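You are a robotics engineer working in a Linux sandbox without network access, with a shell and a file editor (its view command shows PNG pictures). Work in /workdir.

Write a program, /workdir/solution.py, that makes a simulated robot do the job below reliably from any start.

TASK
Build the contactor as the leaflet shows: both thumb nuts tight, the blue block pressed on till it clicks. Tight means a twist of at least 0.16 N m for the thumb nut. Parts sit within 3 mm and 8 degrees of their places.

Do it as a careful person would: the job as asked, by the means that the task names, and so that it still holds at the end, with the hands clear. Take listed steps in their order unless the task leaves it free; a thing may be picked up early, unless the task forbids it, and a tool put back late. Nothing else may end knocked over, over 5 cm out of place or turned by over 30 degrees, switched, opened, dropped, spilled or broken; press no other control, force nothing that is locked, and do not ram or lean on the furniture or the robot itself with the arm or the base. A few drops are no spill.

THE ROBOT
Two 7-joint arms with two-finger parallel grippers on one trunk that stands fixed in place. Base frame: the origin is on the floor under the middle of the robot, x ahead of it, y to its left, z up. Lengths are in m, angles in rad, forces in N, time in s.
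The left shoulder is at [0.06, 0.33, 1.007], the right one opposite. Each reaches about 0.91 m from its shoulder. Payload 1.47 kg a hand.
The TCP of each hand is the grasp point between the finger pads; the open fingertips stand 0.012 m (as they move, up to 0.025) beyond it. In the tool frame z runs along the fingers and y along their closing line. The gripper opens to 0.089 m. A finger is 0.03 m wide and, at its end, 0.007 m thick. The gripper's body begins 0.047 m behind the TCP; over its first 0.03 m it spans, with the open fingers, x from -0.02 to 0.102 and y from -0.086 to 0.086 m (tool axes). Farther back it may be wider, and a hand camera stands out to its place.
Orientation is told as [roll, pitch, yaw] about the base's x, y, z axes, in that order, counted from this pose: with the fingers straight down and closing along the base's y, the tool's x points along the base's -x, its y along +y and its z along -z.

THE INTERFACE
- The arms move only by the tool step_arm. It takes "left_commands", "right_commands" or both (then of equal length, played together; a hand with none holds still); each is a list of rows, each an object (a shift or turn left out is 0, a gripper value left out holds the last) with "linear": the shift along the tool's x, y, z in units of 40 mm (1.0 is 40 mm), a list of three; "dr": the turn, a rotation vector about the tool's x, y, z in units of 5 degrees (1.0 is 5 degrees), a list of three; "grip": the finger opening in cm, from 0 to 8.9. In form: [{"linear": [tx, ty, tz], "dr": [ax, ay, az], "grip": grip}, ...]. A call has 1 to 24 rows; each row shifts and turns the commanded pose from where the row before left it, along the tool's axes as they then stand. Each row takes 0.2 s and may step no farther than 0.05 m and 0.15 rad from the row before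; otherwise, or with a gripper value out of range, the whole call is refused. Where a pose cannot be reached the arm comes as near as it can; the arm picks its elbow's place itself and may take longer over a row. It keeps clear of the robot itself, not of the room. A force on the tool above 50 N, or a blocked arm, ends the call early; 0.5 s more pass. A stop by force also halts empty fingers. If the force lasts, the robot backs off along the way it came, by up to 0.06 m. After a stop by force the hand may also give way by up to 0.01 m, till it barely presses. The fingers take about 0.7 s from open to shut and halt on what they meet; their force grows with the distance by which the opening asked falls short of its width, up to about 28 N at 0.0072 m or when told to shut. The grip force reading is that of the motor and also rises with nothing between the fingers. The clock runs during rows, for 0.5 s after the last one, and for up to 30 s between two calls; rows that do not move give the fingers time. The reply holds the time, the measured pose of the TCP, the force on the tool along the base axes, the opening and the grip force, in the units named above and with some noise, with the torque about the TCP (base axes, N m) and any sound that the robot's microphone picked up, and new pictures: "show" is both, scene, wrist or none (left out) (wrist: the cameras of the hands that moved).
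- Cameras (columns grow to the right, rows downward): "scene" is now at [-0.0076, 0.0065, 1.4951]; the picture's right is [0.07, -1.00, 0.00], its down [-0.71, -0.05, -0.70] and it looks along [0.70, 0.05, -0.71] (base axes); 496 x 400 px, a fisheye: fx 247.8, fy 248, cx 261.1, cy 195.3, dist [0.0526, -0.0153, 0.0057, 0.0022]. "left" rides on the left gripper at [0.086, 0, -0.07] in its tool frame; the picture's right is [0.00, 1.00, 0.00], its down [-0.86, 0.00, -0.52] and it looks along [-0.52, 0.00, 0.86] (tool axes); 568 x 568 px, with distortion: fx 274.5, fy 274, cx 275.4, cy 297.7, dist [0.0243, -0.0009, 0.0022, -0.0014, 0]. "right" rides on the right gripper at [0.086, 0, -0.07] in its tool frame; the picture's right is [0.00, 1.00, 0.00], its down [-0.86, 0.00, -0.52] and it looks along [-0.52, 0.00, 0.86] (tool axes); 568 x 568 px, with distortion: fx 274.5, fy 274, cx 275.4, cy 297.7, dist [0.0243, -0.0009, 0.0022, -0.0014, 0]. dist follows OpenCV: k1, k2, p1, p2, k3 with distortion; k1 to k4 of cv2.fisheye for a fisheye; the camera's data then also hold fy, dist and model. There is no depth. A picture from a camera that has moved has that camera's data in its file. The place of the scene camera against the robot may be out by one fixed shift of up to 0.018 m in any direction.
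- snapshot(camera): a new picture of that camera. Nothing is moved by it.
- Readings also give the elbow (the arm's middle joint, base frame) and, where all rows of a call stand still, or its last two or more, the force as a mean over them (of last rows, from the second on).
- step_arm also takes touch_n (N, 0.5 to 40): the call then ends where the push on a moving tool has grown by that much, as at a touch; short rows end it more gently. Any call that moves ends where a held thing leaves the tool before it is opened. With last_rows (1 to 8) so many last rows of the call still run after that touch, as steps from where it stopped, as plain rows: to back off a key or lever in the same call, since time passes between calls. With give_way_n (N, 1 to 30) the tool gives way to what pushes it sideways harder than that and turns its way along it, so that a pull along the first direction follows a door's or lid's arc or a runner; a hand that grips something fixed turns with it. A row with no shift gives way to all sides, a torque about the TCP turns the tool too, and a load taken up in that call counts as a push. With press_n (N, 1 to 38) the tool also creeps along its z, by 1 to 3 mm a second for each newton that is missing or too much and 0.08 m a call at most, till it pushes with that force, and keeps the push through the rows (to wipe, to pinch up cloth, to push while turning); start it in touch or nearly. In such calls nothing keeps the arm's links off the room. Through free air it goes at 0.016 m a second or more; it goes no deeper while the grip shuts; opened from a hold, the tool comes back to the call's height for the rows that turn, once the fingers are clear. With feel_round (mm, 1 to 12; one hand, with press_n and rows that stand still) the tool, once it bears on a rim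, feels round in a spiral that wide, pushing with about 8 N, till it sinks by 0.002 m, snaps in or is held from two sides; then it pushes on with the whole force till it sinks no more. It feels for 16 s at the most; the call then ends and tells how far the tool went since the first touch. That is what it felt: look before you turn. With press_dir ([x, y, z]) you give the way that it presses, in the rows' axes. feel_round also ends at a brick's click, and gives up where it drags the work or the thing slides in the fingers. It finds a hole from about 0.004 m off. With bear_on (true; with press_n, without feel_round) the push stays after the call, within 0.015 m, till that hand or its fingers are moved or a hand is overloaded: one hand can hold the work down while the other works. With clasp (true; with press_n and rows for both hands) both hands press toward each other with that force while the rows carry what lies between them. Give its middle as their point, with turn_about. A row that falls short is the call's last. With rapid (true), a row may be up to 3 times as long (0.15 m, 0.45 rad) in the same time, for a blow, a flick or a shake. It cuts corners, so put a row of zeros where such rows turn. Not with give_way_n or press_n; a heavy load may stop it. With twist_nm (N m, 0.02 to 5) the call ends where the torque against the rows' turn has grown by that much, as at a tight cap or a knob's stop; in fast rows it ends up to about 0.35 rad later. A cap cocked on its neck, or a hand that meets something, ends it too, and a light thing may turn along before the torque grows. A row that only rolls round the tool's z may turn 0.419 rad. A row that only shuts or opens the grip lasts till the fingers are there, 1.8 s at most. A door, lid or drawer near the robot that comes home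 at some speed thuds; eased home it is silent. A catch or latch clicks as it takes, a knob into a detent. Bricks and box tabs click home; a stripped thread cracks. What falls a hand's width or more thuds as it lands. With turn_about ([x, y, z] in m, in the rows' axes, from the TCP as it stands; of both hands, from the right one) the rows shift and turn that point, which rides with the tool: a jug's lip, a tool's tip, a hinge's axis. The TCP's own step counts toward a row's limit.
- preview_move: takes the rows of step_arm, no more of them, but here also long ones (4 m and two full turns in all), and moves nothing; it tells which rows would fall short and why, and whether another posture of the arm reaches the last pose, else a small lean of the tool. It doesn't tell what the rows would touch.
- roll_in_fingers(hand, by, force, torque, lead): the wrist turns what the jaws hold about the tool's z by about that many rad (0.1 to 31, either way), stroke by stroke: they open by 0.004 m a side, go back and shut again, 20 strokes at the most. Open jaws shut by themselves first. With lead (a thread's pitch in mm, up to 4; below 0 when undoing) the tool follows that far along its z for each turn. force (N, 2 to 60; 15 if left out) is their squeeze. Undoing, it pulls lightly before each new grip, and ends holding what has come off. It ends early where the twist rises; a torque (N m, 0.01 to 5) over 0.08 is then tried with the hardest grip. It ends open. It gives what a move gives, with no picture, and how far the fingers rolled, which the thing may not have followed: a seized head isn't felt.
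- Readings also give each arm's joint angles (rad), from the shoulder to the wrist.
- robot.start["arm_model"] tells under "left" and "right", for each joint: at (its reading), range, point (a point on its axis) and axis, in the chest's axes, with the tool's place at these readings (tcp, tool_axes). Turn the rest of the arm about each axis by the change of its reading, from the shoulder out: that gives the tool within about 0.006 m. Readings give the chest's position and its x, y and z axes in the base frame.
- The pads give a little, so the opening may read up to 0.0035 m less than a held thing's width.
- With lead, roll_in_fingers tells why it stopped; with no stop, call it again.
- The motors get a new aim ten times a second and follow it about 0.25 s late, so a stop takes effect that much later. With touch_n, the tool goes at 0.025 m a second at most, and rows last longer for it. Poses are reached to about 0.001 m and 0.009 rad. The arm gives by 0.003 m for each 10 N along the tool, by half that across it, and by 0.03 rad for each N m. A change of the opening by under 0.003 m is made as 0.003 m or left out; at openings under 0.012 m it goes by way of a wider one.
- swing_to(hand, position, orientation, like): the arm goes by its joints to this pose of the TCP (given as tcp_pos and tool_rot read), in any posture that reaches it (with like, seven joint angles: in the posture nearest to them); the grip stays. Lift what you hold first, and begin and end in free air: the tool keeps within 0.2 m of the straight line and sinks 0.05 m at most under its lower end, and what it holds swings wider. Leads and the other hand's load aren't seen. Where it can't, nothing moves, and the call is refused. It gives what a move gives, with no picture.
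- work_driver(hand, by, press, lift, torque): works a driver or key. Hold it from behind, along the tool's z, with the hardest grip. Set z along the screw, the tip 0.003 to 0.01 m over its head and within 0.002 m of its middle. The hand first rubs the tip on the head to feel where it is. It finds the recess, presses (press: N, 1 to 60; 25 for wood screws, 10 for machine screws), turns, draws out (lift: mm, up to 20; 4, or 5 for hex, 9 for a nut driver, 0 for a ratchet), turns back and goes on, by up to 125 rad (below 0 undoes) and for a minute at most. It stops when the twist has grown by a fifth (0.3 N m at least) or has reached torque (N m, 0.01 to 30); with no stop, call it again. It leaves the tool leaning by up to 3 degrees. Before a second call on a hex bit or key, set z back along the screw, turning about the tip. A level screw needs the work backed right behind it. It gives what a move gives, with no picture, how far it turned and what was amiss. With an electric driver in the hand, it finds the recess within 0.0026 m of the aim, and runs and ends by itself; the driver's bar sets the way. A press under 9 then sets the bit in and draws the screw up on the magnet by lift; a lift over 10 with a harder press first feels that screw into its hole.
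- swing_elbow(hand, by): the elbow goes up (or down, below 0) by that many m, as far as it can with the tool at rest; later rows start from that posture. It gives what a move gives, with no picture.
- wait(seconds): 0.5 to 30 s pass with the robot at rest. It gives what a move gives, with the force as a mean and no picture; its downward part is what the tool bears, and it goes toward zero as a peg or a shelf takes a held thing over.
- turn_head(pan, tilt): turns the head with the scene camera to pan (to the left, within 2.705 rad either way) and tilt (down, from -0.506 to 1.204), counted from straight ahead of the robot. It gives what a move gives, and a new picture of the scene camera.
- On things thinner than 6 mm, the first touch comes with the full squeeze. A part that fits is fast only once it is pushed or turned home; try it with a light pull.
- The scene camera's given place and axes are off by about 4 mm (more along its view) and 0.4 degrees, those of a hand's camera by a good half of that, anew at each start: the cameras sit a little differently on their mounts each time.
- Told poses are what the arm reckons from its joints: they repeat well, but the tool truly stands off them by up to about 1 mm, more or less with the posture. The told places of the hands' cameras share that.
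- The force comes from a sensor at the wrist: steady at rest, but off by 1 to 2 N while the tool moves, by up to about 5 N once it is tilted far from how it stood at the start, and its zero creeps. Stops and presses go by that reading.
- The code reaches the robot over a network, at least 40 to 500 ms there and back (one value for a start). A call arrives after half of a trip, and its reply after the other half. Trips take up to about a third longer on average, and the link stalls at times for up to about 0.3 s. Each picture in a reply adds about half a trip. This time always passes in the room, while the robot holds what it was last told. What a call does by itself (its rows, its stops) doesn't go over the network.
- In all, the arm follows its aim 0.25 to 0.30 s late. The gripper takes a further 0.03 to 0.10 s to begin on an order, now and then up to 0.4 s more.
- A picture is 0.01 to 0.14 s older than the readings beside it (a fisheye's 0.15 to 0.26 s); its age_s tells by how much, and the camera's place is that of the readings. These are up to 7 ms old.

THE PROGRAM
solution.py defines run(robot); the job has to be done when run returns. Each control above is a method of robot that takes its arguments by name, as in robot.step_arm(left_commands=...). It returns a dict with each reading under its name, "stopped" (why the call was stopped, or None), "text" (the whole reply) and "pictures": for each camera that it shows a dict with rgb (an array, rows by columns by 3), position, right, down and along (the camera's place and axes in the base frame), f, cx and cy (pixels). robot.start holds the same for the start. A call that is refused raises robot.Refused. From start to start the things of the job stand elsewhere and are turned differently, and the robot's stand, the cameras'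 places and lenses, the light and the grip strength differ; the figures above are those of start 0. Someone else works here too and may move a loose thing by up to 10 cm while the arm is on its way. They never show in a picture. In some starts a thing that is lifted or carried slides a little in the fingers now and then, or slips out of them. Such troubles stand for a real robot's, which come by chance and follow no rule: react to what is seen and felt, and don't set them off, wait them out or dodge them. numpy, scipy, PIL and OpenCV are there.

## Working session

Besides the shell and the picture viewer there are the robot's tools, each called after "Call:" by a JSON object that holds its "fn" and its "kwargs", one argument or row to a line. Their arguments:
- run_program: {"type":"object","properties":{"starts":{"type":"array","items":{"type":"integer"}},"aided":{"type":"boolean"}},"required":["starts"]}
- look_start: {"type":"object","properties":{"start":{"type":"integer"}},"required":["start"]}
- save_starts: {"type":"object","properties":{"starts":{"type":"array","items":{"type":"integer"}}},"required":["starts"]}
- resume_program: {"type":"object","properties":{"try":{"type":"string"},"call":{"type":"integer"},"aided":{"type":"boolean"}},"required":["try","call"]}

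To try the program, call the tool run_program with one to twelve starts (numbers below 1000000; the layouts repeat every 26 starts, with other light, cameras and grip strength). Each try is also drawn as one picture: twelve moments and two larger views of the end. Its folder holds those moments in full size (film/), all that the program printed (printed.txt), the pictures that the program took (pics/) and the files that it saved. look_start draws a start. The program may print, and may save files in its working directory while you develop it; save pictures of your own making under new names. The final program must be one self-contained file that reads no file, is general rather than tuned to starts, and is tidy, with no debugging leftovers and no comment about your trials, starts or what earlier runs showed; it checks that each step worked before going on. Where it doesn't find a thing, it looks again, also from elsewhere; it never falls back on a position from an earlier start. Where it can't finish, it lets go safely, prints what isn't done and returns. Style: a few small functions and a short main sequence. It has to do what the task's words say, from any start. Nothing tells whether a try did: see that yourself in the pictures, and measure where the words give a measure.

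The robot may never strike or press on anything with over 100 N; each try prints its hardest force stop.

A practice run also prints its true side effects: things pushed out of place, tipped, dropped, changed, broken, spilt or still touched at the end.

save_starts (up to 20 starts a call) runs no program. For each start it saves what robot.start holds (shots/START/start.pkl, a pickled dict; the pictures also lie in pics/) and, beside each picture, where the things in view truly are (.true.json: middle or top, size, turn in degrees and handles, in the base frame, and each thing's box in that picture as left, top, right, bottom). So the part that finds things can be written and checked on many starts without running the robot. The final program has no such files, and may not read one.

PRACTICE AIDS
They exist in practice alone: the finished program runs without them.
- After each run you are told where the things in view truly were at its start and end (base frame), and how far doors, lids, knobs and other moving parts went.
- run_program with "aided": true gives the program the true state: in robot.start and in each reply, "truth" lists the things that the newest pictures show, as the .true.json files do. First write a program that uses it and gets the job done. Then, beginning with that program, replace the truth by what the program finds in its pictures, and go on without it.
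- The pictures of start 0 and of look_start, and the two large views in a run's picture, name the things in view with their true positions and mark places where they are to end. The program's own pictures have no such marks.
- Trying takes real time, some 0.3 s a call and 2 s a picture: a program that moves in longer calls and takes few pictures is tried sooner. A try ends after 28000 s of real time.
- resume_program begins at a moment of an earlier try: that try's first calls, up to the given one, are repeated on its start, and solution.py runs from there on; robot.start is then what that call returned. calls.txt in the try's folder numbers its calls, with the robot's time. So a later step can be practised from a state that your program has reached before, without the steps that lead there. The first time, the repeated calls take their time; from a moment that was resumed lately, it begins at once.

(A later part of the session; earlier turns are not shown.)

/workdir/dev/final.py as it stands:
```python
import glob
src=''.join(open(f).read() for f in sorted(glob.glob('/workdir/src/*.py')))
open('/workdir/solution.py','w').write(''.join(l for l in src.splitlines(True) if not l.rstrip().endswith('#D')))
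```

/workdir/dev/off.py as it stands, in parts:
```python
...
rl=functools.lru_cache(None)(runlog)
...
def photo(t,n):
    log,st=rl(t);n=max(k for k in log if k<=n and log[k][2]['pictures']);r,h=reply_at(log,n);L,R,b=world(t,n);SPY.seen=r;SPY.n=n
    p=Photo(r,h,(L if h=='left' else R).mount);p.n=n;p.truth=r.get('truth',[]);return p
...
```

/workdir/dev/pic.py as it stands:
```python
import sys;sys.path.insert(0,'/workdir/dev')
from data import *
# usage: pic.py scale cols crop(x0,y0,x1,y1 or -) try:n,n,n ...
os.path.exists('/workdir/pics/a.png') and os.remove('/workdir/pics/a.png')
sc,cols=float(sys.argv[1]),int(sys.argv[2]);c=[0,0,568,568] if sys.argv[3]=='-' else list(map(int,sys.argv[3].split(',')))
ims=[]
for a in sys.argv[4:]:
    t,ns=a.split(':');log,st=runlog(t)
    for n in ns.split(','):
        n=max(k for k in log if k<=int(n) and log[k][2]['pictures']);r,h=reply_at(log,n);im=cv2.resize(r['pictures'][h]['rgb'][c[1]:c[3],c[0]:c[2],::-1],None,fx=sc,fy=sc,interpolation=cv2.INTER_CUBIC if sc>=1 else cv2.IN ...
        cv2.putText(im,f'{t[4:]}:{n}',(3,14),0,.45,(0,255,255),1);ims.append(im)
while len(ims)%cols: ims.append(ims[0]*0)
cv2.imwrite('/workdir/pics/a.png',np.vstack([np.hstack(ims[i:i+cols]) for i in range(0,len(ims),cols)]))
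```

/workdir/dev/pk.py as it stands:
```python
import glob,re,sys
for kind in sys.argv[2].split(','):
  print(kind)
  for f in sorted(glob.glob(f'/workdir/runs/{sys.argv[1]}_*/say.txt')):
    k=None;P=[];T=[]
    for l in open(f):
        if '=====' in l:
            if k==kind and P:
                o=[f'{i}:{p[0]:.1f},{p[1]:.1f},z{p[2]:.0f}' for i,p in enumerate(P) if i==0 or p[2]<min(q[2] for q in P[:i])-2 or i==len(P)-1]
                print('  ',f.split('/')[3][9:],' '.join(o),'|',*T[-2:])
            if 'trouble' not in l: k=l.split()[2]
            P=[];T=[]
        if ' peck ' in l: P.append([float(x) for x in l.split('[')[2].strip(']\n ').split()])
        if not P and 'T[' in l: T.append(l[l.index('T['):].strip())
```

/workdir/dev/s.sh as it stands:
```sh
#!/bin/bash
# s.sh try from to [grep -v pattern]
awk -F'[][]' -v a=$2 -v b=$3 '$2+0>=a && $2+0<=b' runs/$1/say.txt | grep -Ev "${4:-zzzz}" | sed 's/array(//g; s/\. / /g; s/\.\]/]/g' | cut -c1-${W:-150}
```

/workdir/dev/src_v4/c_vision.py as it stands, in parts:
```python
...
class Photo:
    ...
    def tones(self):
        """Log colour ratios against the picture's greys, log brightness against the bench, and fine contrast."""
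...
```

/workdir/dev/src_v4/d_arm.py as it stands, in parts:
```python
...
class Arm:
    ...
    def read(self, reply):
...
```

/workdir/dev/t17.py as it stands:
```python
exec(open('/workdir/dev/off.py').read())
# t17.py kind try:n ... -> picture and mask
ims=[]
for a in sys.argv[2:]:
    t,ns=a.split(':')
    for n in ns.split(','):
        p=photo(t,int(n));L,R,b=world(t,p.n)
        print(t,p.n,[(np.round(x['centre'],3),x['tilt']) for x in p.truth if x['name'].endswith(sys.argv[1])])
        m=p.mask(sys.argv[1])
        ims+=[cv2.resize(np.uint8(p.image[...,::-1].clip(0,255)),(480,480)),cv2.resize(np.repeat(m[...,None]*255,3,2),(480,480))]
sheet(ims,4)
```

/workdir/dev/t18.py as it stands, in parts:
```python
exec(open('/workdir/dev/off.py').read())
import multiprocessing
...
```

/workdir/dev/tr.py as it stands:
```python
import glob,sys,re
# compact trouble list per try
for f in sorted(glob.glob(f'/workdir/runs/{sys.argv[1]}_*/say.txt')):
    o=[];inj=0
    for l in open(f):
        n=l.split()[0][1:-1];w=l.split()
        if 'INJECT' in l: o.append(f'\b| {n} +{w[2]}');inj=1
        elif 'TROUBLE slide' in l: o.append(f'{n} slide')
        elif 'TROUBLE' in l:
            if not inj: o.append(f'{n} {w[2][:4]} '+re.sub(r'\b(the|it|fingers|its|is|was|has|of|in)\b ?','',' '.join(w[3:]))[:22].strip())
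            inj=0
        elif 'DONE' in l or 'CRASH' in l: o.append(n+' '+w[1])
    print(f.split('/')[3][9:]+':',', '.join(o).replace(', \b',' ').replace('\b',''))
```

Call:
{"fn": "run_program", "kwargs": {
  "starts": [210,211,212,213,214,215,216,217,218,219],
  "aided": true
}}

```text
start 210: the program ran to its end; ended at 2510 s after 1110 calls; force stops 0; side effects: none; picture: runs/025_start210/film.png
truly, at the start (base frame, m): contactor base middle [0.718, -0.009, 0.804], turned -63.0 degrees; buffer pad middle [0.611, 0.178, 0.752], turned -79.0 degrees; magnet core middle [0.685, 0.191, 0.766], turned -79.0 degrees; contactor coil middle [0.602, 0.308, 0.76], turned -79.0 degrees; return spring middle [0.681, 0.348, 0.77], turned -79.0 degrees; armature carrier middle [0.762, 0.241, 0.774], turned -79.0 degrees; contactor housing middle [0.835, 0.316, 0.788], turned -79.0 degrees; copper terminal middle [0.556, -0.175, 0.754], turned 93.0 degrees; copper terminal middle [0.64, -0.171, 0.754], turned -87.0 degrees; contact bridge middle [0.712, -0.167, 0.752], turned -87.0 degrees; copper terminal middle [0.558, -0.225, 0.754], turned 93.0 degrees; copper terminal middle [0.643, -0.221, 0.754], turned -87.0 degrees; contact bridge middle [0.714, -0.217, 0.752], turned -87.0 degrees; copper terminal middle [0.561, -0.275, 0.754], turned 93.0 degrees; copper terminal middle [0.645, -0.271, 0.754], turned -87.0 degrees; contact bridge middle [0.717, -0.267, 0.752], turned -87.0 degrees
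truly, at the end (base frame, m): contactor base middle [0.615, 0.009, 0.804], turned -90.0 degrees; contactor housing middle [0.615, 0.009, 0.786], turned -90.0 degrees; copper terminal middle [0.639, 0.043, 0.824], turned -90.0 degrees; copper terminal middle [0.639, -0.025, 0.824], turned -90.0 degrees; copper terminal middle [0.64, 0.009, 0.824], turned -90.0 degrees; arc cover middle [0.615, 0.009, 0.839], turned -90.0 degrees; thumb nut middle [0.615, 0.071, 0.861], turned -100.0 degrees; thumb nut middle [0.615, -0.053, 0.861], turned -98.0 degrees; auxiliary block middle [0.615, 0.009, 0.87], turned -90.0 degrees; kitting board middle [0.692, -0.278, 0.744], turned -87.0 degrees; kitting board middle [0.722, 0.264, 0.751], turned -79.0 degrees
[1088] DONE

start 211: the program ran to its end; ended at 1424 s after 792 calls; force stops 0; side effects: contactor coil on the floor; picture: runs/025_start211/film.png
truly, at the start (base frame, m): contactor base middle [0.761, 0.0, 0.804], turned -92.0 degrees; buffer pad middle [0.584, 0.196, 0.752], turned -90.0 degrees; magnet core middle [0.659, 0.196, 0.766], turned -90.0 degrees; contactor coil middle [0.599, 0.326, 0.76], turned -90.0 degrees; return spring middle [0.684, 0.301, 0.77], turned -90.0 degrees; armature carrier middle [0.744, 0.231, 0.774], turned -90.0 degrees; contactor housing middle [0.829, 0.292, 0.788], turned -90.0 degrees; copper terminal middle [0.574, -0.16, 0.754], turned 90.0 degrees; copper terminal middle [0.658, -0.16, 0.754], turned -90.0 degrees; contact bridge middle [0.73, -0.16, 0.752], turned -90.0 degrees; copper terminal middle [0.574, -0.21, 0.754], turned 90.0 degrees; copper terminal middle [0.658, -0.21, 0.754], turned -90.0 degrees; contact bridge middle [0.73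, -0.21, 0.752], turned -90.0 degrees; copper terminal middle [0.574, -0.26, 0.754], turned 90.0 degrees; copper terminal middle [0.658, -0.26, 0.754], turned -90.0 degrees; contact bridge middle [0.73, -0.26, 0.752], turned -90.0 degrees
truly, at the end (base frame, m): contactor base middle [0.617, 0.009, 0.804], turned -90.0 degrees; magnet core middle [0.616, 0.009, 0.772], turned -90.0 degrees; contactor coil middle [0.588, 0.476, 0.012], turned 174.0 degrees; return spring middle [0.684, 0.351, 0.77], turned -90.0 degrees; return spring middle [0.684, 0.301, 0.77], turned -90.0 degrees; armature carrier middle [0.744, 0.231, 0.774], turned -90.0 degrees; contactor housing middle [0.829, 0.292, 0.788], turned -90.0 degrees; copper terminal middle [0.574, -0.16, 0.754], turned 90.0 degrees; copper terminal middle [0.658, -0.16, 0.754], turned -90.0 degrees; contact bridge middle [0.73, -0.16, 0.752], turned -90.0 degrees; copper terminal middle [0.574, -0.21, 0.754], turned 90.0 degrees; copper terminal middle [0.658, -0.21, 0.754], turned -90.0 degrees; contact bridge middle [0.73, -0.21, 0.752], turned -90.0 degrees; copper terminal middle [0.574, -0.26, 0.754], turned 90.0 degrees; copper terminal middle [0.658, -0.26, 0.754], turned -90.0 degrees; contact bridge middle [0.73, -0.26, 0.752], turned -90.0 degrees
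[792] CRASH Trouble('it was not found')

start 212: the program ran to its end; ended at 2462 s after 1097 calls; force stops 0; side effects: none; picture: runs/025_start212/film.png
truly, at the start (base frame, m): contactor base middle [0.74, -0.011, 0.804], turned -75.0 degrees; buffer pad middle [0.583, 0.228, 0.752], turned -97.0 degrees; magnet core middle [0.657, 0.219, 0.766], turned -97.0 degrees; contactor coil middle [0.614, 0.355, 0.76], turned -97.0 degrees; return spring middle [0.702, 0.369, 0.77], turned -97.0 degrees; armature carrier middle [0.746, 0.243, 0.774], turned -97.0 degrees; contactor housing middle [0.838, 0.291, 0.788], turned -97.0 degrees; copper terminal middle [0.568, -0.191, 0.754], turned 87.0 degrees; copper terminal middle [0.652, -0.196, 0.754], turned -93.0 degrees; contact bridge middle [0.724, -0.2, 0.752], turned -93.0 degrees; copper terminal middle [0.565, -0.241, 0.754], turned 87.0 degrees; copper terminal middle [0.649, -0.246, 0.754], turned -93.0 degrees; contact bridge middle [0.721, -0.25, 0.752], turned -93.0 degrees; copper terminal middle [0.562, -0.291, 0.754], turned 87.0 degrees; copper terminal middle [0.646, -0.296, 0.754], turned -93.0 degrees; contact bridge middle [0.718, -0.3, 0.752], turned -93.0 degrees
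truly, at the end (base frame, m): contactor base middle [0.612, 0.0, 0.804], turned -90.0 degrees; magnet core middle [0.618, -0.001, 0.77], turned 90.0 degrees; contactor coil middle [0.614, 0.355, 0.76], turned -97.0 degrees; return spring middle [0.702, 0.369, 0.77], turned -97.0 degrees; return spring middle [0.695, 0.32, 0.77], turned -97.0 degrees; armature carrier middle [0.746, 0.243, 0.774], turned -97.0 degrees; contactor housing middle [0.838, 0.291, 0.788], turned -97.0 degrees; copper terminal middle [0.568, -0.191, 0.754], turned 87.0 degrees; copper terminal middle [0.652, -0.196, 0.754], turned -93.0 degrees; contact bridge middle [0.724, -0.2, 0.752], turned -93.0 degrees; copper terminal middle [0.565, -0.241, 0.754], turned 87.0 degrees; copper terminal middle [0.649, -0.246, 0.754], turned -93.0 degrees; contact bridge middle [0.721, -0.25, 0.752], turned -93.0 degrees; copper terminal middle [0.562, -0.291, 0.754], turned 87.0 degrees; copper terminal middle [0.646, -0.296, 0.754], turned -93.0 degrees; contact bridge middle [0.718, -0.3, 0.752], turned -93.0 degrees
[1097] CRASH Trouble('it was not found')

start 213: the program ran to its end; ended at 1404 s after 669 calls; force stops 0; side effects: none; picture: runs/025_start213/film.png
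truly, at the start (base frame, m): contactor base middle [0.717, -0.002, 0.804], turned -84.0 degrees; buffer pad middle [0.627, 0.188, 0.752], turned -78.0 degrees; magnet core middle [0.701, 0.203, 0.766], turned -78.0 degrees; contactor coil middle [0.615, 0.318, 0.76], turned -78.0 degrees; return spring middle [0.693, 0.36, 0.77], turned -78.0 degrees; return spring middle [0.703, 0.311, 0.77], turned -78.0 degrees; armature carrier middle [0.777, 0.255, 0.774], turned -78.0 degrees; contactor housing middle [0.847, 0.331, 0.788], turned -78.0 degrees; copper terminal middle [0.578, -0.19, 0.754], turned 90.0 degrees; copper terminal middle [0.662, -0.191, 0.754], turned -90.0 degrees; contact bridge middle [0.734, -0.191, 0.752], turned -90.0 degrees; copper terminal middle [0.577, -0.24, 0.754], turned 90.0 degrees; copper terminal middle [0.662, -0.241, 0.754], turned -90.0 degrees; contact bridge middle [0.733, -0.241, 0.752], turned -90.0 degrees; copper terminal middle [0.577, -0.29, 0.754], turned 90.0 degrees; copper terminal middle [0.661, -0.291, 0.754], turned -90.0 degrees
truly, at the end (base frame, m): contactor base middle [0.617, 0.008, 0.804], turned -90.0 degrees; armature carrier middle [0.617, 0.008, 0.82], turned -90.0 degrees; contactor housing middle [0.617, 0.009, 0.786], turned -90.0 degrees; copper terminal middle [0.592, 0.044, 0.824], turned 90.0 degrees; copper terminal middle [0.642, 0.043, 0.824], turned -90.0 degrees; contact bridge middle [0.734, -0.191, 0.752], turned -90.0 degrees; copper terminal middle [0.592, 0.01, 0.824], turned 89.0 degrees; copper terminal middle [0.657, -0.124, 0.747], turned 149.0 degrees; contact bridge middle [0.733, -0.241, 0.752], turned -90.0 degrees; contact bridge middle [0.733, -0.291, 0.752],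 turned -90.0 degrees; arc cover middle [0.828, -0.302, 0.769], turned -90.0 degrees; thumb nut middle [0.648, -0.351, 0.755], turned -90.0 degrees; thumb nut middle [0.647, -0.411, 0.755], turned -90.0 degrees; auxiliary block middle [0.737, -0.381, 0.764], turned -90.0 degrees; kitting board middle [0.708, -0.301, 0.744], turned -90.0 degrees; kitting board middle [0.736, 0.277, 0.751], turned -78.0 degrees
[669] CRASH Trouble('the fingers did not close on it')

start 214: the program ran to its end; ended at 2772 s after 1127 calls; force stops 0; side effects: none; picture: runs/025_start214/film.png
truly, at the start (base frame, m): contactor base middle [0.761, -0.031, 0.804], turned -107.0 degrees; buffer pad middle [0.589, 0.278, 0.752], turned -104.0 degrees; magnet core middle [0.662, 0.26, 0.766], turned -104.0 degrees; contactor coil middle [0.636, 0.4, 0.76], turned -104.0 degrees; armature carrier middle [0.753, 0.273, 0.774], turned -104.0 degrees; contactor housing middle [0.85, 0.311, 0.788], turned -104.0 degrees; copper terminal middle [0.584, -0.194, 0.754], turned 85.0 degrees; copper terminal middle [0.668, -0.201, 0.754], turned -95.0 degrees; contact bridge middle [0.739, -0.208, 0.752], turned -95.0 degrees; copper terminal middle [0.579, -0.243, 0.754], turned 85.0 degrees; copper terminal middle [0.663, -0.251, 0.754], turned -95.0 degrees; contact bridge middle [0.735, -0.258, 0.752], turned -95.0 degrees; copper terminal middle [0.575, -0.293, 0.754], turned 85.0 degrees; copper terminal middle [0.659, -0.301, 0.754], turned -95.0 degrees; contact bridge middle [0.73, -0.308, 0.752], turned -95.0 degrees; arc cover middle [0.824, -0.326, 0.769], turned -95.0 degrees
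truly, at the end (base frame, m): contactor base middle [0.614, 0.007, 0.804], turned -91.0 degrees; contactor coil middle [0.614, 0.008, 0.777], turned -91.0 degrees; return spring middle [0.613, -0.055, 0.776], turned -126.0 degrees; armature carrier middle [0.613, 0.007, 0.82], turned -91.0 degrees; contactor housing middle [0.744, 0.088, 0.773], turned -86.0 degrees; copper terminal middle [0.584, -0.194, 0.754], turned 85.0 degrees; copper terminal middle [0.668, -0.201, 0.754], turned -95.0 degrees; contact bridge middle [0.739, -0.208, 0.752], turned -95.0 degrees; copper terminal middle [0.579, -0.243, 0.754], turned 85.0 degrees; copper terminal middle [0.663, -0.251, 0.754], turned -95.0 degrees; contact bridge middle [0.735, -0.258, 0.752], turned -95.0 degrees; copper terminal middle [0.575, -0.293, 0.754], turned 85.0 degrees; copper terminal middle [0.659, -0.301, 0.754], turned -95.0 degrees; contact bridge middle [0.73, -0.308, 0.752], turned -95.0 degrees; arc cover middle [0.824, -0.326, 0.769], turned -95.0 degrees; thumb nut middle [0.64, -0.36, 0.755], turned -95.0 degrees
[1127] CRASH Trouble('it was not found')

start 215: the program ran to its end; ended at 3400 s after 1667 calls; force stops 0; side effects: none; picture: runs/025_start215/film.png
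truly, at the start (base frame, m): contactor base middle [0.726, 0.0, 0.804], turned -83.0 degrees; buffer pad middle [0.598, 0.263, 0.752], turned -98.0 degrees; magnet core middle [0.672, 0.253, 0.766], turned -98.0 degrees; contactor coil middle [0.63, 0.39, 0.76], turned -98.0 degrees; return spring middle [0.717, 0.404, 0.77], turned -98.0 degrees; return spring middle [0.711, 0.354, 0.77], turned -98.0 degrees; armature carrier middle [0.761, 0.277, 0.774], turned -98.0 degrees; contactor housing middle [0.853, 0.325, 0.788], turned -98.0 degrees; copper terminal middle [0.595, -0.185, 0.754], turned 87.0 degrees; copper terminal middle [0.679, -0.189, 0.754], turned -93.0 degrees; contact bridge middle [0.751, -0.192, 0.752], turned -93.0 degrees; copper terminal middle [0.592, -0.235, 0.754], turned 87.0 degrees; copper terminal middle [0.677, -0.239, 0.754], turned -93.0 degrees; contact bridge middle [0.748, -0.242, 0.752], turned -93.0 degrees; copper terminal middle [0.59, -0.285, 0.754], turned 87.0 degrees; copper terminal middle [0.674, -0.289, 0.754], turned -93.0 degrees
truly, at the end (base frame, m): contactor base middle [0.612, 0.008, 0.804], turned -90.0 degrees; contactor housing middle [0.611, 0.008, 0.786], turned -90.0 degrees; copper terminal middle [0.636, 0.042, 0.824], turned -82.0 degrees; copper terminal middle [0.636, -0.026, 0.824], turned -90.0 degrees; copper terminal middle [0.635, 0.008, 0.824], turned -90.0 degrees; arc cover middle [0.611, 0.008, 0.839], turned 90.0 degrees; thumb nut middle [0.611, 0.07, 0.861], turned -113.0 degrees; thumb nut middle [0.612, -0.054, 0.861], turned -118.0 degrees; auxiliary block middle [0.611, 0.008, 0.87], turned 90.0 degrees; kitting board middle [0.73, 0.311, 0.751], turned -98.0 degrees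; kitting board middle [0.72, -0.301, 0.744], turned -93.0 degrees
[1623] DONE

start 216: the program ran to its end; ended at 2717 s after 1318 calls; force stops 0; side effects: none; picture: runs/025_start216/film.png
truly, at the start (base frame, m): contactor base middle [0.734, -0.011, 0.804], turned -68.0 degrees; buffer pad middle [0.587, 0.203, 0.752], turned -89.0 degrees; magnet core middle [0.662, 0.204, 0.766], turned -89.0 degrees; contactor coil middle [0.601, 0.333, 0.76], turned -89.0 degrees; return spring middle [0.685, 0.359, 0.77], turned -89.0 degrees; armature carrier middle [0.747, 0.24, 0.774], turned -89.0 degrees; contactor housing middle [0.831, 0.301, 0.788], turned -89.0 degrees; copper terminal middle [0.6, -0.203, 0.754], turned 86.0 degrees; copper terminal middle [0.684, -0.209, 0.754], turned -94.0 degrees; contact bridge middle [0.756, -0.214, 0.752], turned -94.0 degrees; copper terminal middle [0.597, -0.253, 0.754], turned 86.0 degrees; copper terminal middle [0.681, -0.259, 0.754], turned -94.0 degrees; contact bridge middle [0.753, -0.264, 0.752], turned -94.0 degrees; copper terminal middle [0.593, -0.303, 0.754], turned 86.0 degrees; copper terminal middle [0.678, -0.309, 0.754], turned -94.0 degrees; contact bridge middle [0.749, -0.314, 0.752], turned -94.0 degrees
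truly, at the end (base frame, m): contactor base middle [0.616, 0.01, 0.804], turned -90.0 degrees; armature carrier middle [0.617, 0.009, 0.82], turned -90.0 degrees; contactor housing middle [0.617, 0.01, 0.786], turned -91.0 degrees; copper terminal middle [0.593, 0.011, 0.824], turned 89.0 degrees; copper terminal middle [0.642, 0.044, 0.824], turned -90.0 degrees; copper terminal middle [0.641, -0.024, 0.824], turned -90.0 degrees; copper terminal middle [0.642, 0.01, 0.824], turned -90.0 degrees; arc cover middle [0.617, 0.01, 0.839], turned -90.0 degrees; thumb nut middle [0.617, 0.072, 0.861], turned -24.0 degrees; thumb nut middle [0.616, -0.052, 0.861], turned -104.0 degrees; auxiliary block middle [0.617, 0.01, 0.87], turned -90.0 degrees; kitting board middle [0.712, 0.27, 0.751], turned -89.0 degrees; kitting board middle [0.724, -0.322, 0.744], turned -94.0 degrees
[1288] DONE

start 217: the program ran to its end; ended at 3067 s after 1411 calls; force stops 0; side effects: none; picture: runs/025_start217/film.png
truly, at the start (base frame, m): contactor base middle [0.784, -0.032, 0.804], turned -89.0 degrees; buffer pad middle [0.568, 0.197, 0.752], turned -95.0 degrees; magnet core middle [0.642, 0.19, 0.766], turned -95.0 degrees; contactor coil middle [0.595, 0.325, 0.76], turned -95.0 degrees; return spring middle [0.682, 0.342, 0.77], turned -95.0 degrees; armature carrier middle [0.73, 0.217, 0.774], turned -95.0 degrees; contactor housing middle [0.82, 0.269, 0.788], turned -95.0 degrees; copper terminal middle [0.575, -0.196, 0.754], turned 92.0 degrees; copper terminal middle [0.659, -0.192, 0.754], turned -88.0 degrees; contact bridge middle [0.731, -0.189, 0.752], turned -88.0 degrees; copper terminal middle [0.577, -0.246, 0.754],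 turned 92.0 degrees; copper terminal middle [0.661, -0.242, 0.754], turned -88.0 degrees; contact bridge middle [0.733, -0.239, 0.752], turned -88.0 degrees; copper terminal middle [0.579, -0.295, 0.754], turned 92.0 degrees; copper terminal middle [0.663, -0.292, 0.754], turned -88.0 degrees; contact bridge middle [0.735, -0.289, 0.752], turned -88.0 degrees
truly, at the end (base frame, m): contactor base middle [0.616, 0.008, 0.804], turned -90.0 degrees; contactor housing middle [0.616, 0.009, 0.786], turned -90.0 degrees; arc cover middle [0.749, -0.081, 0.762], turned -95.0 degrees; thumb nut middle [0.652, -0.353, 0.755], turned -88.0 degrees; thumb nut middle [0.655, -0.413, 0.755], turned -88.0 degrees; auxiliary block middle [0.744, -0.379, 0.764], turned -88.0 degrees; kitting board middle [0.71, -0.3, 0.744], turned -88.0 degrees; kitting board middle [0.698, 0.25, 0.751], turned -95.0 degrees
[1411] CRASH Trouble('it is no longer where it was')

start 218: the program ran to its end; ended at 3210 s after 1532 calls; force stops 0; side effects: none; picture: runs/025_start218/film.png
truly, at the start (base frame, m): contactor base middle [0.729, -0.016, 0.804], turned -55.0 degrees; buffer pad middle [0.571, 0.186, 0.752], turned -91.0 degrees; magnet core middle [0.646, 0.185, 0.766], turned -91.0 degrees; contactor coil middle [0.588, 0.315, 0.76], turned -91.0 degrees; return spring middle [0.673, 0.339, 0.77], turned -91.0 degrees; return spring middle [0.673, 0.289, 0.77], turned -91.0 degrees; armature carrier middle [0.732, 0.219, 0.774], turned -91.0 degrees; contactor housing middle [0.818, 0.278, 0.788], turned -91.0 degrees; copper terminal middle [0.598, -0.189, 0.754], turned 93.0 degrees; copper terminal middle [0.683, -0.184, 0.754],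 turned -87.0 degrees; contact bridge middle [0.754, -0.18, 0.752], turned -87.0 degrees; copper terminal middle [0.601, -0.239, 0.754], turned 93.0 degrees; copper terminal middle [0.685, -0.234, 0.754], turned -87.0 degrees; contact bridge middle [0.757, -0.23, 0.752], turned -87.0 degrees; copper terminal middle [0.604, -0.289, 0.754], turned 93.0 degrees; copper terminal middle [0.688, -0.284, 0.754], turned -87.0 degrees
truly, at the end (base frame, m): contactor base middle [0.616, 0.007, 0.804], turned -90.0 degrees; contactor housing middle [0.616, 0.008, 0.786], turned -90.0 degrees; arc cover middle [0.761, -0.049, 0.761], turned -77.0 degrees; thumb nut middle [0.678, -0.345, 0.755], turned -87.0 degrees; thumb nut middle [0.682, -0.405, 0.755], turned -87.0 degrees; auxiliary block middle [0.77, -0.37, 0.764], turned -87.0 degrees; kitting board middle [0.697, 0.249, 0.751], turned -91.0 degrees; kitting board middle [0.735, -0.292, 0.744], turned -87.0 degrees
[1532] CRASH Trouble('it is no longer where it was')

start 219: the program ran to its end; ended at 3655 s after 1612 calls; force stops 0; side effects: none; picture: runs/025_start219/film.png
truly, at the start (base frame, m): contactor base middle [0.781, 0.012, 0.804], turned -73.0 degrees; buffer pad middle [0.601, 0.191, 0.752], turned -86.0 degrees; magnet core middle [0.675, 0.196, 0.766], turned -86.0 degrees; contactor coil middle [0.607, 0.322, 0.76], turned -86.0 degrees; return spring middle [0.694, 0.302, 0.77], turned -86.0 degrees; armature carrier middle [0.758, 0.236, 0.774], turned -86.0 degrees; contactor housing middle [0.839, 0.302, 0.788], turned -86.0 degrees; copper terminal middle [0.569, -0.14, 0.754], turned 86.0 degrees; copper terminal middle [0.653, -0.146, 0.754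], turned -94.0 degrees; contact bridge middle [0.725, -0.151, 0.752], turned -94.0 degrees; copper terminal middle [0.565, -0.19, 0.754], turned 86.0 degrees; copper terminal middle [0.649, -0.196, 0.754], turned -94.0 degrees; contact bridge middle [0.721, -0.201, 0.752], turned -94.0 degrees; copper terminal middle [0.562, -0.24, 0.754], turned 86.0 degrees; copper terminal middle [0.646, -0.246, 0.754], turned -94.0 degrees; contact bridge middle [0.718, -0.251, 0.752], turned -94.0 degrees
truly, at the end (base frame, m): contactor base middle [0.562, 0.006, 0.804], turned -90.0 degrees; contactor housing middle [0.561, 0.006, 0.786], turned -90.0 degrees; arc cover middle [0.674, -0.032, 0.761], turned -123.0 degrees; thumb nut middle [0.628, -0.305, 0.755], turned -94.0 degrees; thumb nut middle [0.624, -0.365, 0.755], turned -94.0 degrees; auxiliary block middle [0.716, -0.341, 0.764], turned -94.0 degrees; kitting board middle [0.692, -0.259, 0.744], turned -94.0 degrees; kitting board middle [0.721, 0.264, 0.751], turned -86.0 degrees
[1612] CRASH Trouble('it is no longer where it was')
```

```bash
cd /workdir && python dev/final.py; python dev/tr.py 025
```

```text
210: | 332 +terminal | 390 +terminal | 507 +terminal | 643 +bridge | 765 +cover | 1038 +block, 1088 DONE
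211: | 88 +pad | 169 +core | 240 +coil, 350 coil not found, 460 coil not found, 570 coil not found, 680 coil not found, 790 coil not found, 792 CRASH
212: | 88 +pad, 114 pad did not get round, 138 pad did not get round, 297 pad does not go down onto | 362 +core, 528 slide, 643 core slipped out, 771 core did not close on, 883 core did not get round, 994 core did not close on, 1095 core not found, 1097 CRASH
213: 225 slide | 377 +terminal | 459 +terminal, 516 term did not close on, 546 term did not close on, 576 term did not close on, 606 term did not close on, 636 term did not close on, 666 term did not close on, 669 CRASH
214: | 88 +pad, 124 slide | 146 +core | 209 +coil, 268 slide | 349 +carrier, 378 carr did not get round, 406 carr did not get round, 433 carr did not get round, 460 carr did not get round | 557 +housing, 661 hous not found, 777 hous not found, 893 hous not found, 1009 hous not found, 1125 hous not found, 1127 CRASH
215: | 337 +terminal, 516 term does not go down onto | 660 +terminal | 875 +cover, 959 cove turned | 1079 +nut, 1177 nut not found, 1285 nut not found | 1453 +block, 1623 DONE
216: 114 slide, 228 slide | 312 +terminal | 371 +terminal, 549 term slipped out | 650 +terminal, 710 term slipped out | 794 +bridge | 854 +bridge | 942 +cover, 996 cove slipped out | 1082 +nut | 1222 +block, 1288 DONE
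217: 82 pad no longer where, 186 slide, 314 hous turned, 519 term slipped out, 658 slide | 681 +bridge, 720 brid slipped out | 838 +cover, 955 cove no longer where, 1064 cove no longer where, 1179 cove no longer where, 1294 cove no longer where, 1409 cove no longer where, 1411 CRASH
218: | 299 +terminal | 358 +terminal | 496 +terminal, 672 term does not go down onto | 907 +cover, 1046 cove no longer where, 1167 cove no longer where, 1294 cove no longer where, 1409 cove no longer where, 1530 cove no longer where, 1532 CRASH
219: | 354 +terminal | 411 +terminal | 468 +terminal, 497 term did not get round | 556 +terminal | 706 +terminal | 901 +bridge | 975 +cover, 1126 cove no longer where, 1247 cove no longer where, 1368 cove no longer where, 1489 cove no longer where, 1610 cove no longer where, 1612 CRASH
```

```bash
cd /workdir && grep -H "TQ" runs/025_*/say.txt | cut -c15-420; grep "roll" runs/025_start216/say.txt | cut -c1-150
```

```text
210/say.txt:[1094] TQ0 [([0.615, 0.071, 0.861], -100.0, 0), ([0.615, -0.053, 0.861], -98.0, 0)] [([0.615, 0.009, 0.839], -90.0, 0)]
210/say.txt:[1096] TQ [[90.2, 0.27]] [([0.615, 0.071, 0.861], -100.0, 0), ([0.615, -0.053, 0.861], -98.0, 0)] [([0.615, 0.009, 0.839], -90.0, 0)]
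210/say.txt:[1105] TQ0 [([0.615, 0.071, 0.861], -100.0, 0), ([0.615, -0.053, 0.861], -98.0, 0)] [([0.615, 0.009, 0.839], -90.0, 0)]
210/say.txt:[1107] TQ [[90.2, 0.3]] [([0.615, 0.071, 0.861], -100.0, 0), ([0.615, -0.053, 0.861], -98.0, 0)] [([0.615, 0.009, 0.839], -90.0, 0)]
215/say.txt:[1629] TQ0 [([0.611, 0.072, 0.861], -112.0, 0), ([0.612, -0.052, 0.861], -117.0, 0)] [([0.611, 0.009, 0.839], 91.0, 0)]
215/say.txt:[1640] TQ [[90.0, 0.11], [91.3, 0.1], [92.1, 0.07], [93.1, 0.04], [93.9, 0.1], [95.0, 0.11], [96.1, 0.15], [97.2, 0.17], [97.9, 0.19], [99.2, 0.21]] [([0.611, 0.072, 0.861], -113.0, 0), ([0.612, -0.052, 0.861], -117.0, 0)] [([0.611, 0.009, 0.839], 90.0, 0)]
215/say.txt:[1649] TQ0 [([0.611, 0.071, 0.861], -113.0, 0), ([0.612, -0.053, 0.861], -117.0, 0)] [([0.611, 0.008, 0.839], 90.0, 0)]
215/say.txt:[1664] TQ [[90.2, 0.14], [91.4, 0.14], [92.3, 0.13], [93.4, 0.12], [94.2, 0.11], [95.5, 0.09], [96.4, 0.05], [97.4, 0.04], [98.4, 0.03], [99.3, 0.07], [100.4, 0.1], [101.2, 0.13], [102.2, 0.17], [103.2, 0.13]] [([0.611, 0.07, 0.861], -113.0, 0), ([0.612, -0.054, 0.861], -118.0, 0)] [([0.611, 0.008, 0.839], 90.0, 0)]
216/say.txt:[1294] TQ0 [([0.617, 0.072, 0.861], -23.0, 0), ([0.616, -0.052, 0.861], -104.0, 0)] [([0.617, 0.01, 0.839], -90.0, 0)]
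216/say.txt:[1304] TQ [[90.8, 0.12], [91.7, 0.12], [92.9, 0.12], [93.9, 0.04], [94.7, 0.09], [95.7, 0.12], [96.7, 0.15], [97.7, 0.15], [98.7, 0.22]] [([0.617, 0.072, 0.861], -24.0, 0), ([0.616, -0.052, 0.861], -104.0, 0)] [([0.617, 0.01, 0.839], -90.0, 0)]
216/say.txt:[1313] TQ0 [([0.617, 0.072, 0.861], -24.0, 0), ([0.616, -0.052, 0.861], -104.0, 0)] [([0.617, 0.01, 0.839], -90.0, 0)]
216/say.txt:[1315] TQ [[90.9, 0.26]] [([0.617, 0.072, 0.861], -24.0, 0), ([0.616, -0.052, 0.861], -104.0, 0)] [([0.617, 0.01, 0.839], -90.0, 0)]
[1138] roll [615.1 70.3 884.5 179.9 -0.8 -121. ] 17.802 None None
[1143] roll [615.8 71. 883.7 -179.6 -0.1 -130.8] 17.977 None None
[1148] roll [616. 70.6 886.8 -180. 0.2 -129. ] 1.466 the twist at the wrist rose to the torque asked for None
[1192] roll [615.7 -53.6 885.1 179.2 -0.6 -140.5] 18.151 None None
[1197] roll [615.3 -53.6 884.6 179.5 0. -140.5] 18.151 None None
[1202] roll [616. -53.1 887. 179.5 0. -96.8] 1.414 the twist at the wrist rose to the torque asked for None
```

```bash
cd /workdir && export OMP_NUM_THREADS=1 OPENBLAS_NUM_THREADS=1; cat > dev/trk.py <<'E'
exec(open('/workdir/dev/off.py').read())
# trk.py try kind a b [x y] -> true pose changes
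log,st=rl(sys.argv[1]);last=None
for n in range(int(sys.argv[3]),min(int(sys.argv[4]),max(log))+1):
    ts=[t for t in log[n][2].get('truth',[]) if t['name'].endswith(sys.argv[2])]
    if len(sys.argv)>5: ts=[t for t in ts if norm(np.subtract(t['centre'][:2],[float(x) for x in sys.argv[5:7]]))<float((sys.argv+[.012])[7])]
    for t in ts[:1]:
        v=np.r_[np.array(t['centre'])*1000,t['yaw'],t['tilt']]
        if last is None or abs(v-last).max()>2.5: print(n,*v.round().astype(int),end=' | ');last=v
print()
E
python dev/trk.py 025_start215 terminal 300 1700 .638 .042; bash dev/s.sh 025_start215 337 385 'locate (base|hous)|slid|peck';  bash dev/s.sh 025_start215 935 962 'locate (base|hous)|peck'
```

```text
634 639 42 886 -90 0 | 636 639 43 838 -90 0 | 639 639 43 824 -90 0 | 881 638 42 824 -80 0 | 1578 635 44 824 -81 0 | 
[337] INJECT terminal 22 23 [596.9 22.1 879.9 0 -0.1 89.5]
[339] TROUBLE terminal it slipped out of the fingers
[339] ===== trouble t 698.8
[351] locate terminal [597.2 40.9 817.4 0 0 88.8] by [-1.1 -1 -0.3 -0.7] [0.35 0.23] [0.32 0.18 0.25 0.22 0.22] T[5.1 -19 1.6] 9 0
[351] seated False 0.0 [0 0 0 0 0 0]
[359] search terminal [0.59 0.02] 0.8 [602.4 21.6 818.3 0 0 97.6] T[-0.2 1.2 0.7] 0 0
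[359] via [671.2 230.8 748 0 0 97.6] [-82.43 20 0 ] [-82.43 20 0 ]
[362] locate terminal [602.6 21.9 818.3 0 0 97.5] by [0.2 -0.2 0 0 ] [1] [1.03] T[-0.4 0.9 0.7] 0 0
[365] locate terminal [602.3 21.9 817.7 0 0 97.3] by [0.1 0.2 -0.6 -0.2] [1 0.86] [0.96] T[-0.1 0.9 1.3] 1 0
[368] gripped 0.0179 0.0355 [-82.83 20.23 0.17]
[370] carry 18 35 0.0
[380] locate terminal [672 232.3 748 0 0 98.9] by [1.4 -1 0 1.3] [0.64] [0.67 0.64 0.42 0.64 0.67] T[-9.8 -0.4 1 ] -1 0
[383] locate terminal [669.3 231.7 748.7 0 0 98.2] by [-0.2 2.8 0.7 -0.6] [0.64 0.54] [0.55 0.38 0.37 0.39 0.59] T[-7.1 0.2 0.3] -0 0
[945] search cover [0.67 -0.25] 0.78 [666.6 -250.9 747.9 0 0 36.3] T[0.4 0.9 0.2] -0 0
[948] locate cover [666.6 -250.9 747.9 0 0 36.4] by [0 0 0 0.1] [0.88] [0.91] T[0.4 0.9 0.2] -0 0
[951] locate cover [666.6 -250.8 748.3 0 0 36.4] by [0.1 0.1 0.4 0 ] [0.88 0.84] [0.88 0.85 0.85 0.86 0.85] T[0.4 0.8 -0.2] -0 0
[954] gripped 0.0579 0.058 [36.42 -0.23 -0.11]
[956] carry 30 39 0.0
[959] slid [0.6 -0.3 -0.2 0 0.1 0.1] [0.45 0.12 0.08 0.19 0.15 0.15 0.2 ] 0.0579 T[0.9 -0.1 0.7] -0 0
[959] TROUBLE cover it has turned in the fingers
[959] ===== trouble t 1822.8
[960] carry 16 28 0.0
```

```bash
cd /workdir && export OMP_NUM_THREADS=1 OPENBLAS_NUM_THREADS=1; for a in "217 830 860" "218 900 930" "219 970 1000" "210 760 790" "215 870 900" "216 935 1020"; do set -- $a; grep -h "INJECT cover" runs/025_start$1/say.txt; python dev/trk.py 025_start$1 cover $2 $3; done; grep -h "INJECT hous" runs/025_start214/say.txt; python dev/trk.py 025_start214 housing 550 580;  grep -h "INJECT coil" runs/025_start211/say.txt; python dev/trk.py 025_start211 coil 236 270
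```

```text
[838] INJECT cover 18 27 [665.4 -95.2 855.8 -0.1 -0.2 -89. ]
830 739 -249 769 -88 0 | 837 739 -250 781 -88 0 | 838 666 -94 877 -89 0 | 839 749 -81 762 -95 179 | 
[907] INJECT cover 20 27 [664. -95.7 880.8 0. -0.1 -88.2]
900 740 -250 769 -87 0 | 906 739 -250 781 -87 0 | 907 665 -96 901 -88 0 | 908 761 -49 762 -77 179 | 
[975] INJECT cover 19 38 [693.7 -109.5 832. -0.2 0. 5.2]
970 754 -209 769 -94 0 | 974 755 -210 781 -94 0 | 975 693 -108 853 -175 0 | 976 689 -51 773 -137 104 | 
[765] INJECT cover 14 26 [685.1 -127.9 842.9 -0.3 0.1 -88.3]
760 740 -230 769 -87 0 | 764 739 -230 782 -87 0 | 765 686 -128 864 -88 0 | 766 677 -114 766 -90 3 | 
[875] INJECT cover 23 26 [642.6 -45.8 880.4 -0.1 -0.3 -90.9]
870 754 -249 769 -93 0 | 874 755 -249 781 -93 0 | 875 642 -45 902 -91 0 | 876 786 -80 769 -113 90 | 
[942] INJECT cover 15 28 [685.5 -131.9 833. -0.1 0. -91.6]
935 754 -269 769 -94 0 | 941 754 -269 781 -94 0 | 942 685 -131 853 -92 0 | 943 692 -115 766 -96 3 | 973 693 -115 785 -97 3 | 974 740 -270 785 -96 3 | 975 739 -270 773 -96 3 | 976 739 -271 769 -96 0 | 995 740 -270 781 -95 0 | 996 690 -166 766 -88 3 | 
[557] INJECT housing 19 29 [680.8 124.9 843.7 -0.1 0. -107.1]
550 784 308 788 -134 0 | 556 784 308 796 -134 0 | 557 680 124 879 -107 0 | 558 744 88 773 -86 90 | 
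[240] INJECT coil 26 27 [615.9 27.4 880.3 0. 0. -90.1]
236 598 326 760 -90 0 | 238 598 326 772 -90 0 | 239 613 67 892 -90 0 | 240 615 28 891 -90 0 | 241 392 20 244 -68 140 | 242 588 476 12 174 180 | 
```

```bash
cd /workdir; export OMP_NUM_THREADS=1 OPENBLAS_NUM_THREADS=1; bash dev/s.sh 025_start217 840 880 'locate' | head -5; bash dev/s.sh 025_start214 560 610 'locate'; bash dev/s.sh 025_start219 976 1050 'locate (hous|base)'; python dev/pic.py .8 4 - 025_start217:863,865 025_start214:583,585
```

```text
[840] TROUBLE cover it slipped out of the fingers
[840] ===== trouble t 1823.0
[852] seated False 0.0 [0 0 0 0 0 0]
[858] search cover [0.67 -0.1 ] 0.43 [747.6 -81.7 743.8 0 0 85.1] T[1.4 0.7 -2.7] -0 179
[864] search cover [0.75 -0.08] 0.3 [748 -83.4 745.5 0 0 85.2] T[1 2.4 -4.4] -0 179
[571] seated False 0.11 [0 0 0 0 0 0]
[577] search housing [0.68 0.12] 0 None None
[583] search housing [0.6 0.06] 0.27 [736.5 89.8 738.7 0 0 94.1] T[7.5 -1.8 -5.2] -0 90
[589] search housing [0.74 0.09] 0 None None
[595] search housing [0.8 0.06] 0 None None
[601] search housing [0.6 0.24] 0 None None
[607] search housing [0.8 0.24] 0 None None
[977] TROUBLE cover it slipped out of the fingers
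[977] ===== trouble t 2148.4
[989] locate cover [613.7 12.7 818.2 0 0 -89.6] by [-3.1 -0.3 -0.4 0 ] [0.25 0.25] [0.21 0.25 0.25 0.16 0.15] T[75.3 -63.7 -66.1] -47 104
[989] seated False 0.0 [0 0 0 0 0 0]
[995] search cover [0.69 -0.11] 0.44 [704.6 -66.1 778.7 102.4 -1.4 -137.1] T[-1.6 0.2 -1.2] 0 104
[1001] search cover [0.69 -0.05] 0.5 [704.2 -65.7 778.6 103 -1.6 -137.2] T[-1.2 -0.2 -0.9] 0 104
[1023] search cover [0.69 -0.05] 0.26 [677 -32.3 741.1 0 0 58.8] T[-3 0.3 -1 ] -2 180
[1029] search cover [0.6 -0.06] 0.29 [675.8 -32.1 741.5 0 0 57.1] T[-1.8 0.1 -1.4] -0 180
[1035] search cover [0.68 -0.03] 0.37 [676 -30.8 744.7 0 0 57.2] T[-2 -1.2 -4.6] -0 180
[1041] search cover [0.8 -0.06] 0 None None
[1049] search cover [0.6 0.06] 0.28 [674.5 -32.1 747.1 0 0 57.2] T[-0.5 0.1 -7 ] -0 180
```

View /workdir/pics/a.png

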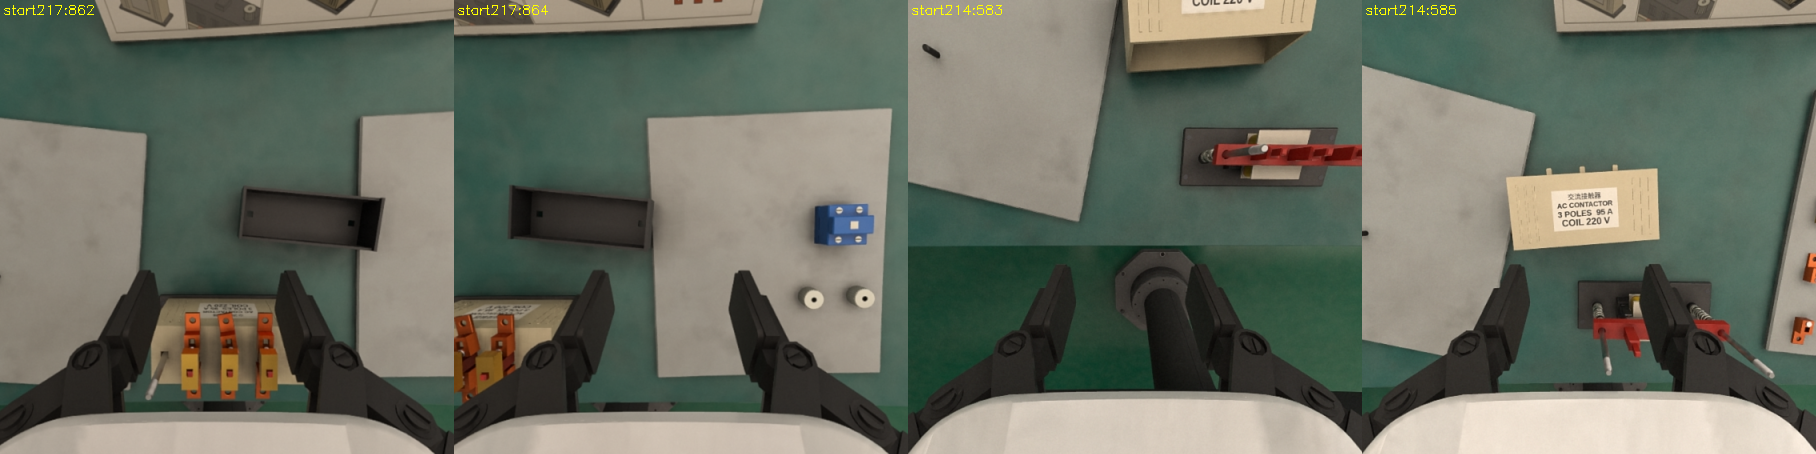

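```bash
cd /workdir && export OMP_NUM_THREADS=1 OPENBLAS_NUM_THREADS=1; python dev/t17.py housing 025_start214:585,587; python - <<'E'
exec(open('/workdir/dev/off.py').read())
p=photo('025_start214',585)
for xy in [(215,262),(345,255),(250,245),(100,200),(540,250)]: print(xy,p.image[xy[1],xy[0]].round(),{k:round(float(v[xy[1],xy[0]]),2) for k,v in p.tones.items()})
E
```

```text
025_start214 585 [(array([0.74, 0.09, 0.77]), 90)]
025_start214 587 [(array([0.74, 0.09, 0.77]), 90)]
(215, 262) [212. 187. 148.] {'red': 0.07, 'yellow': 0.14, 'bright': 0.57, 'busy': 0.05}
(345, 255) [219. 194. 152.] {'red': 0.07, 'yellow': 0.15, 'bright': 0.6, 'busy': 0.05}
(250, 245) [246. 228. 202.] {'red': 0.03, 'yellow': 0.03, 'bright': 0.76, 'busy': 0.05}
(100, 200) [167. 160. 148.] {'red': -0.01, 'yellow': -0.01, 'bright': 0.42, 'busy': 0.05}
(540, 250) [104. 102.  93.] {'red': -0.02, 'yellow': 0.0, 'bright': -0.01, 'busy': 0.09}
```

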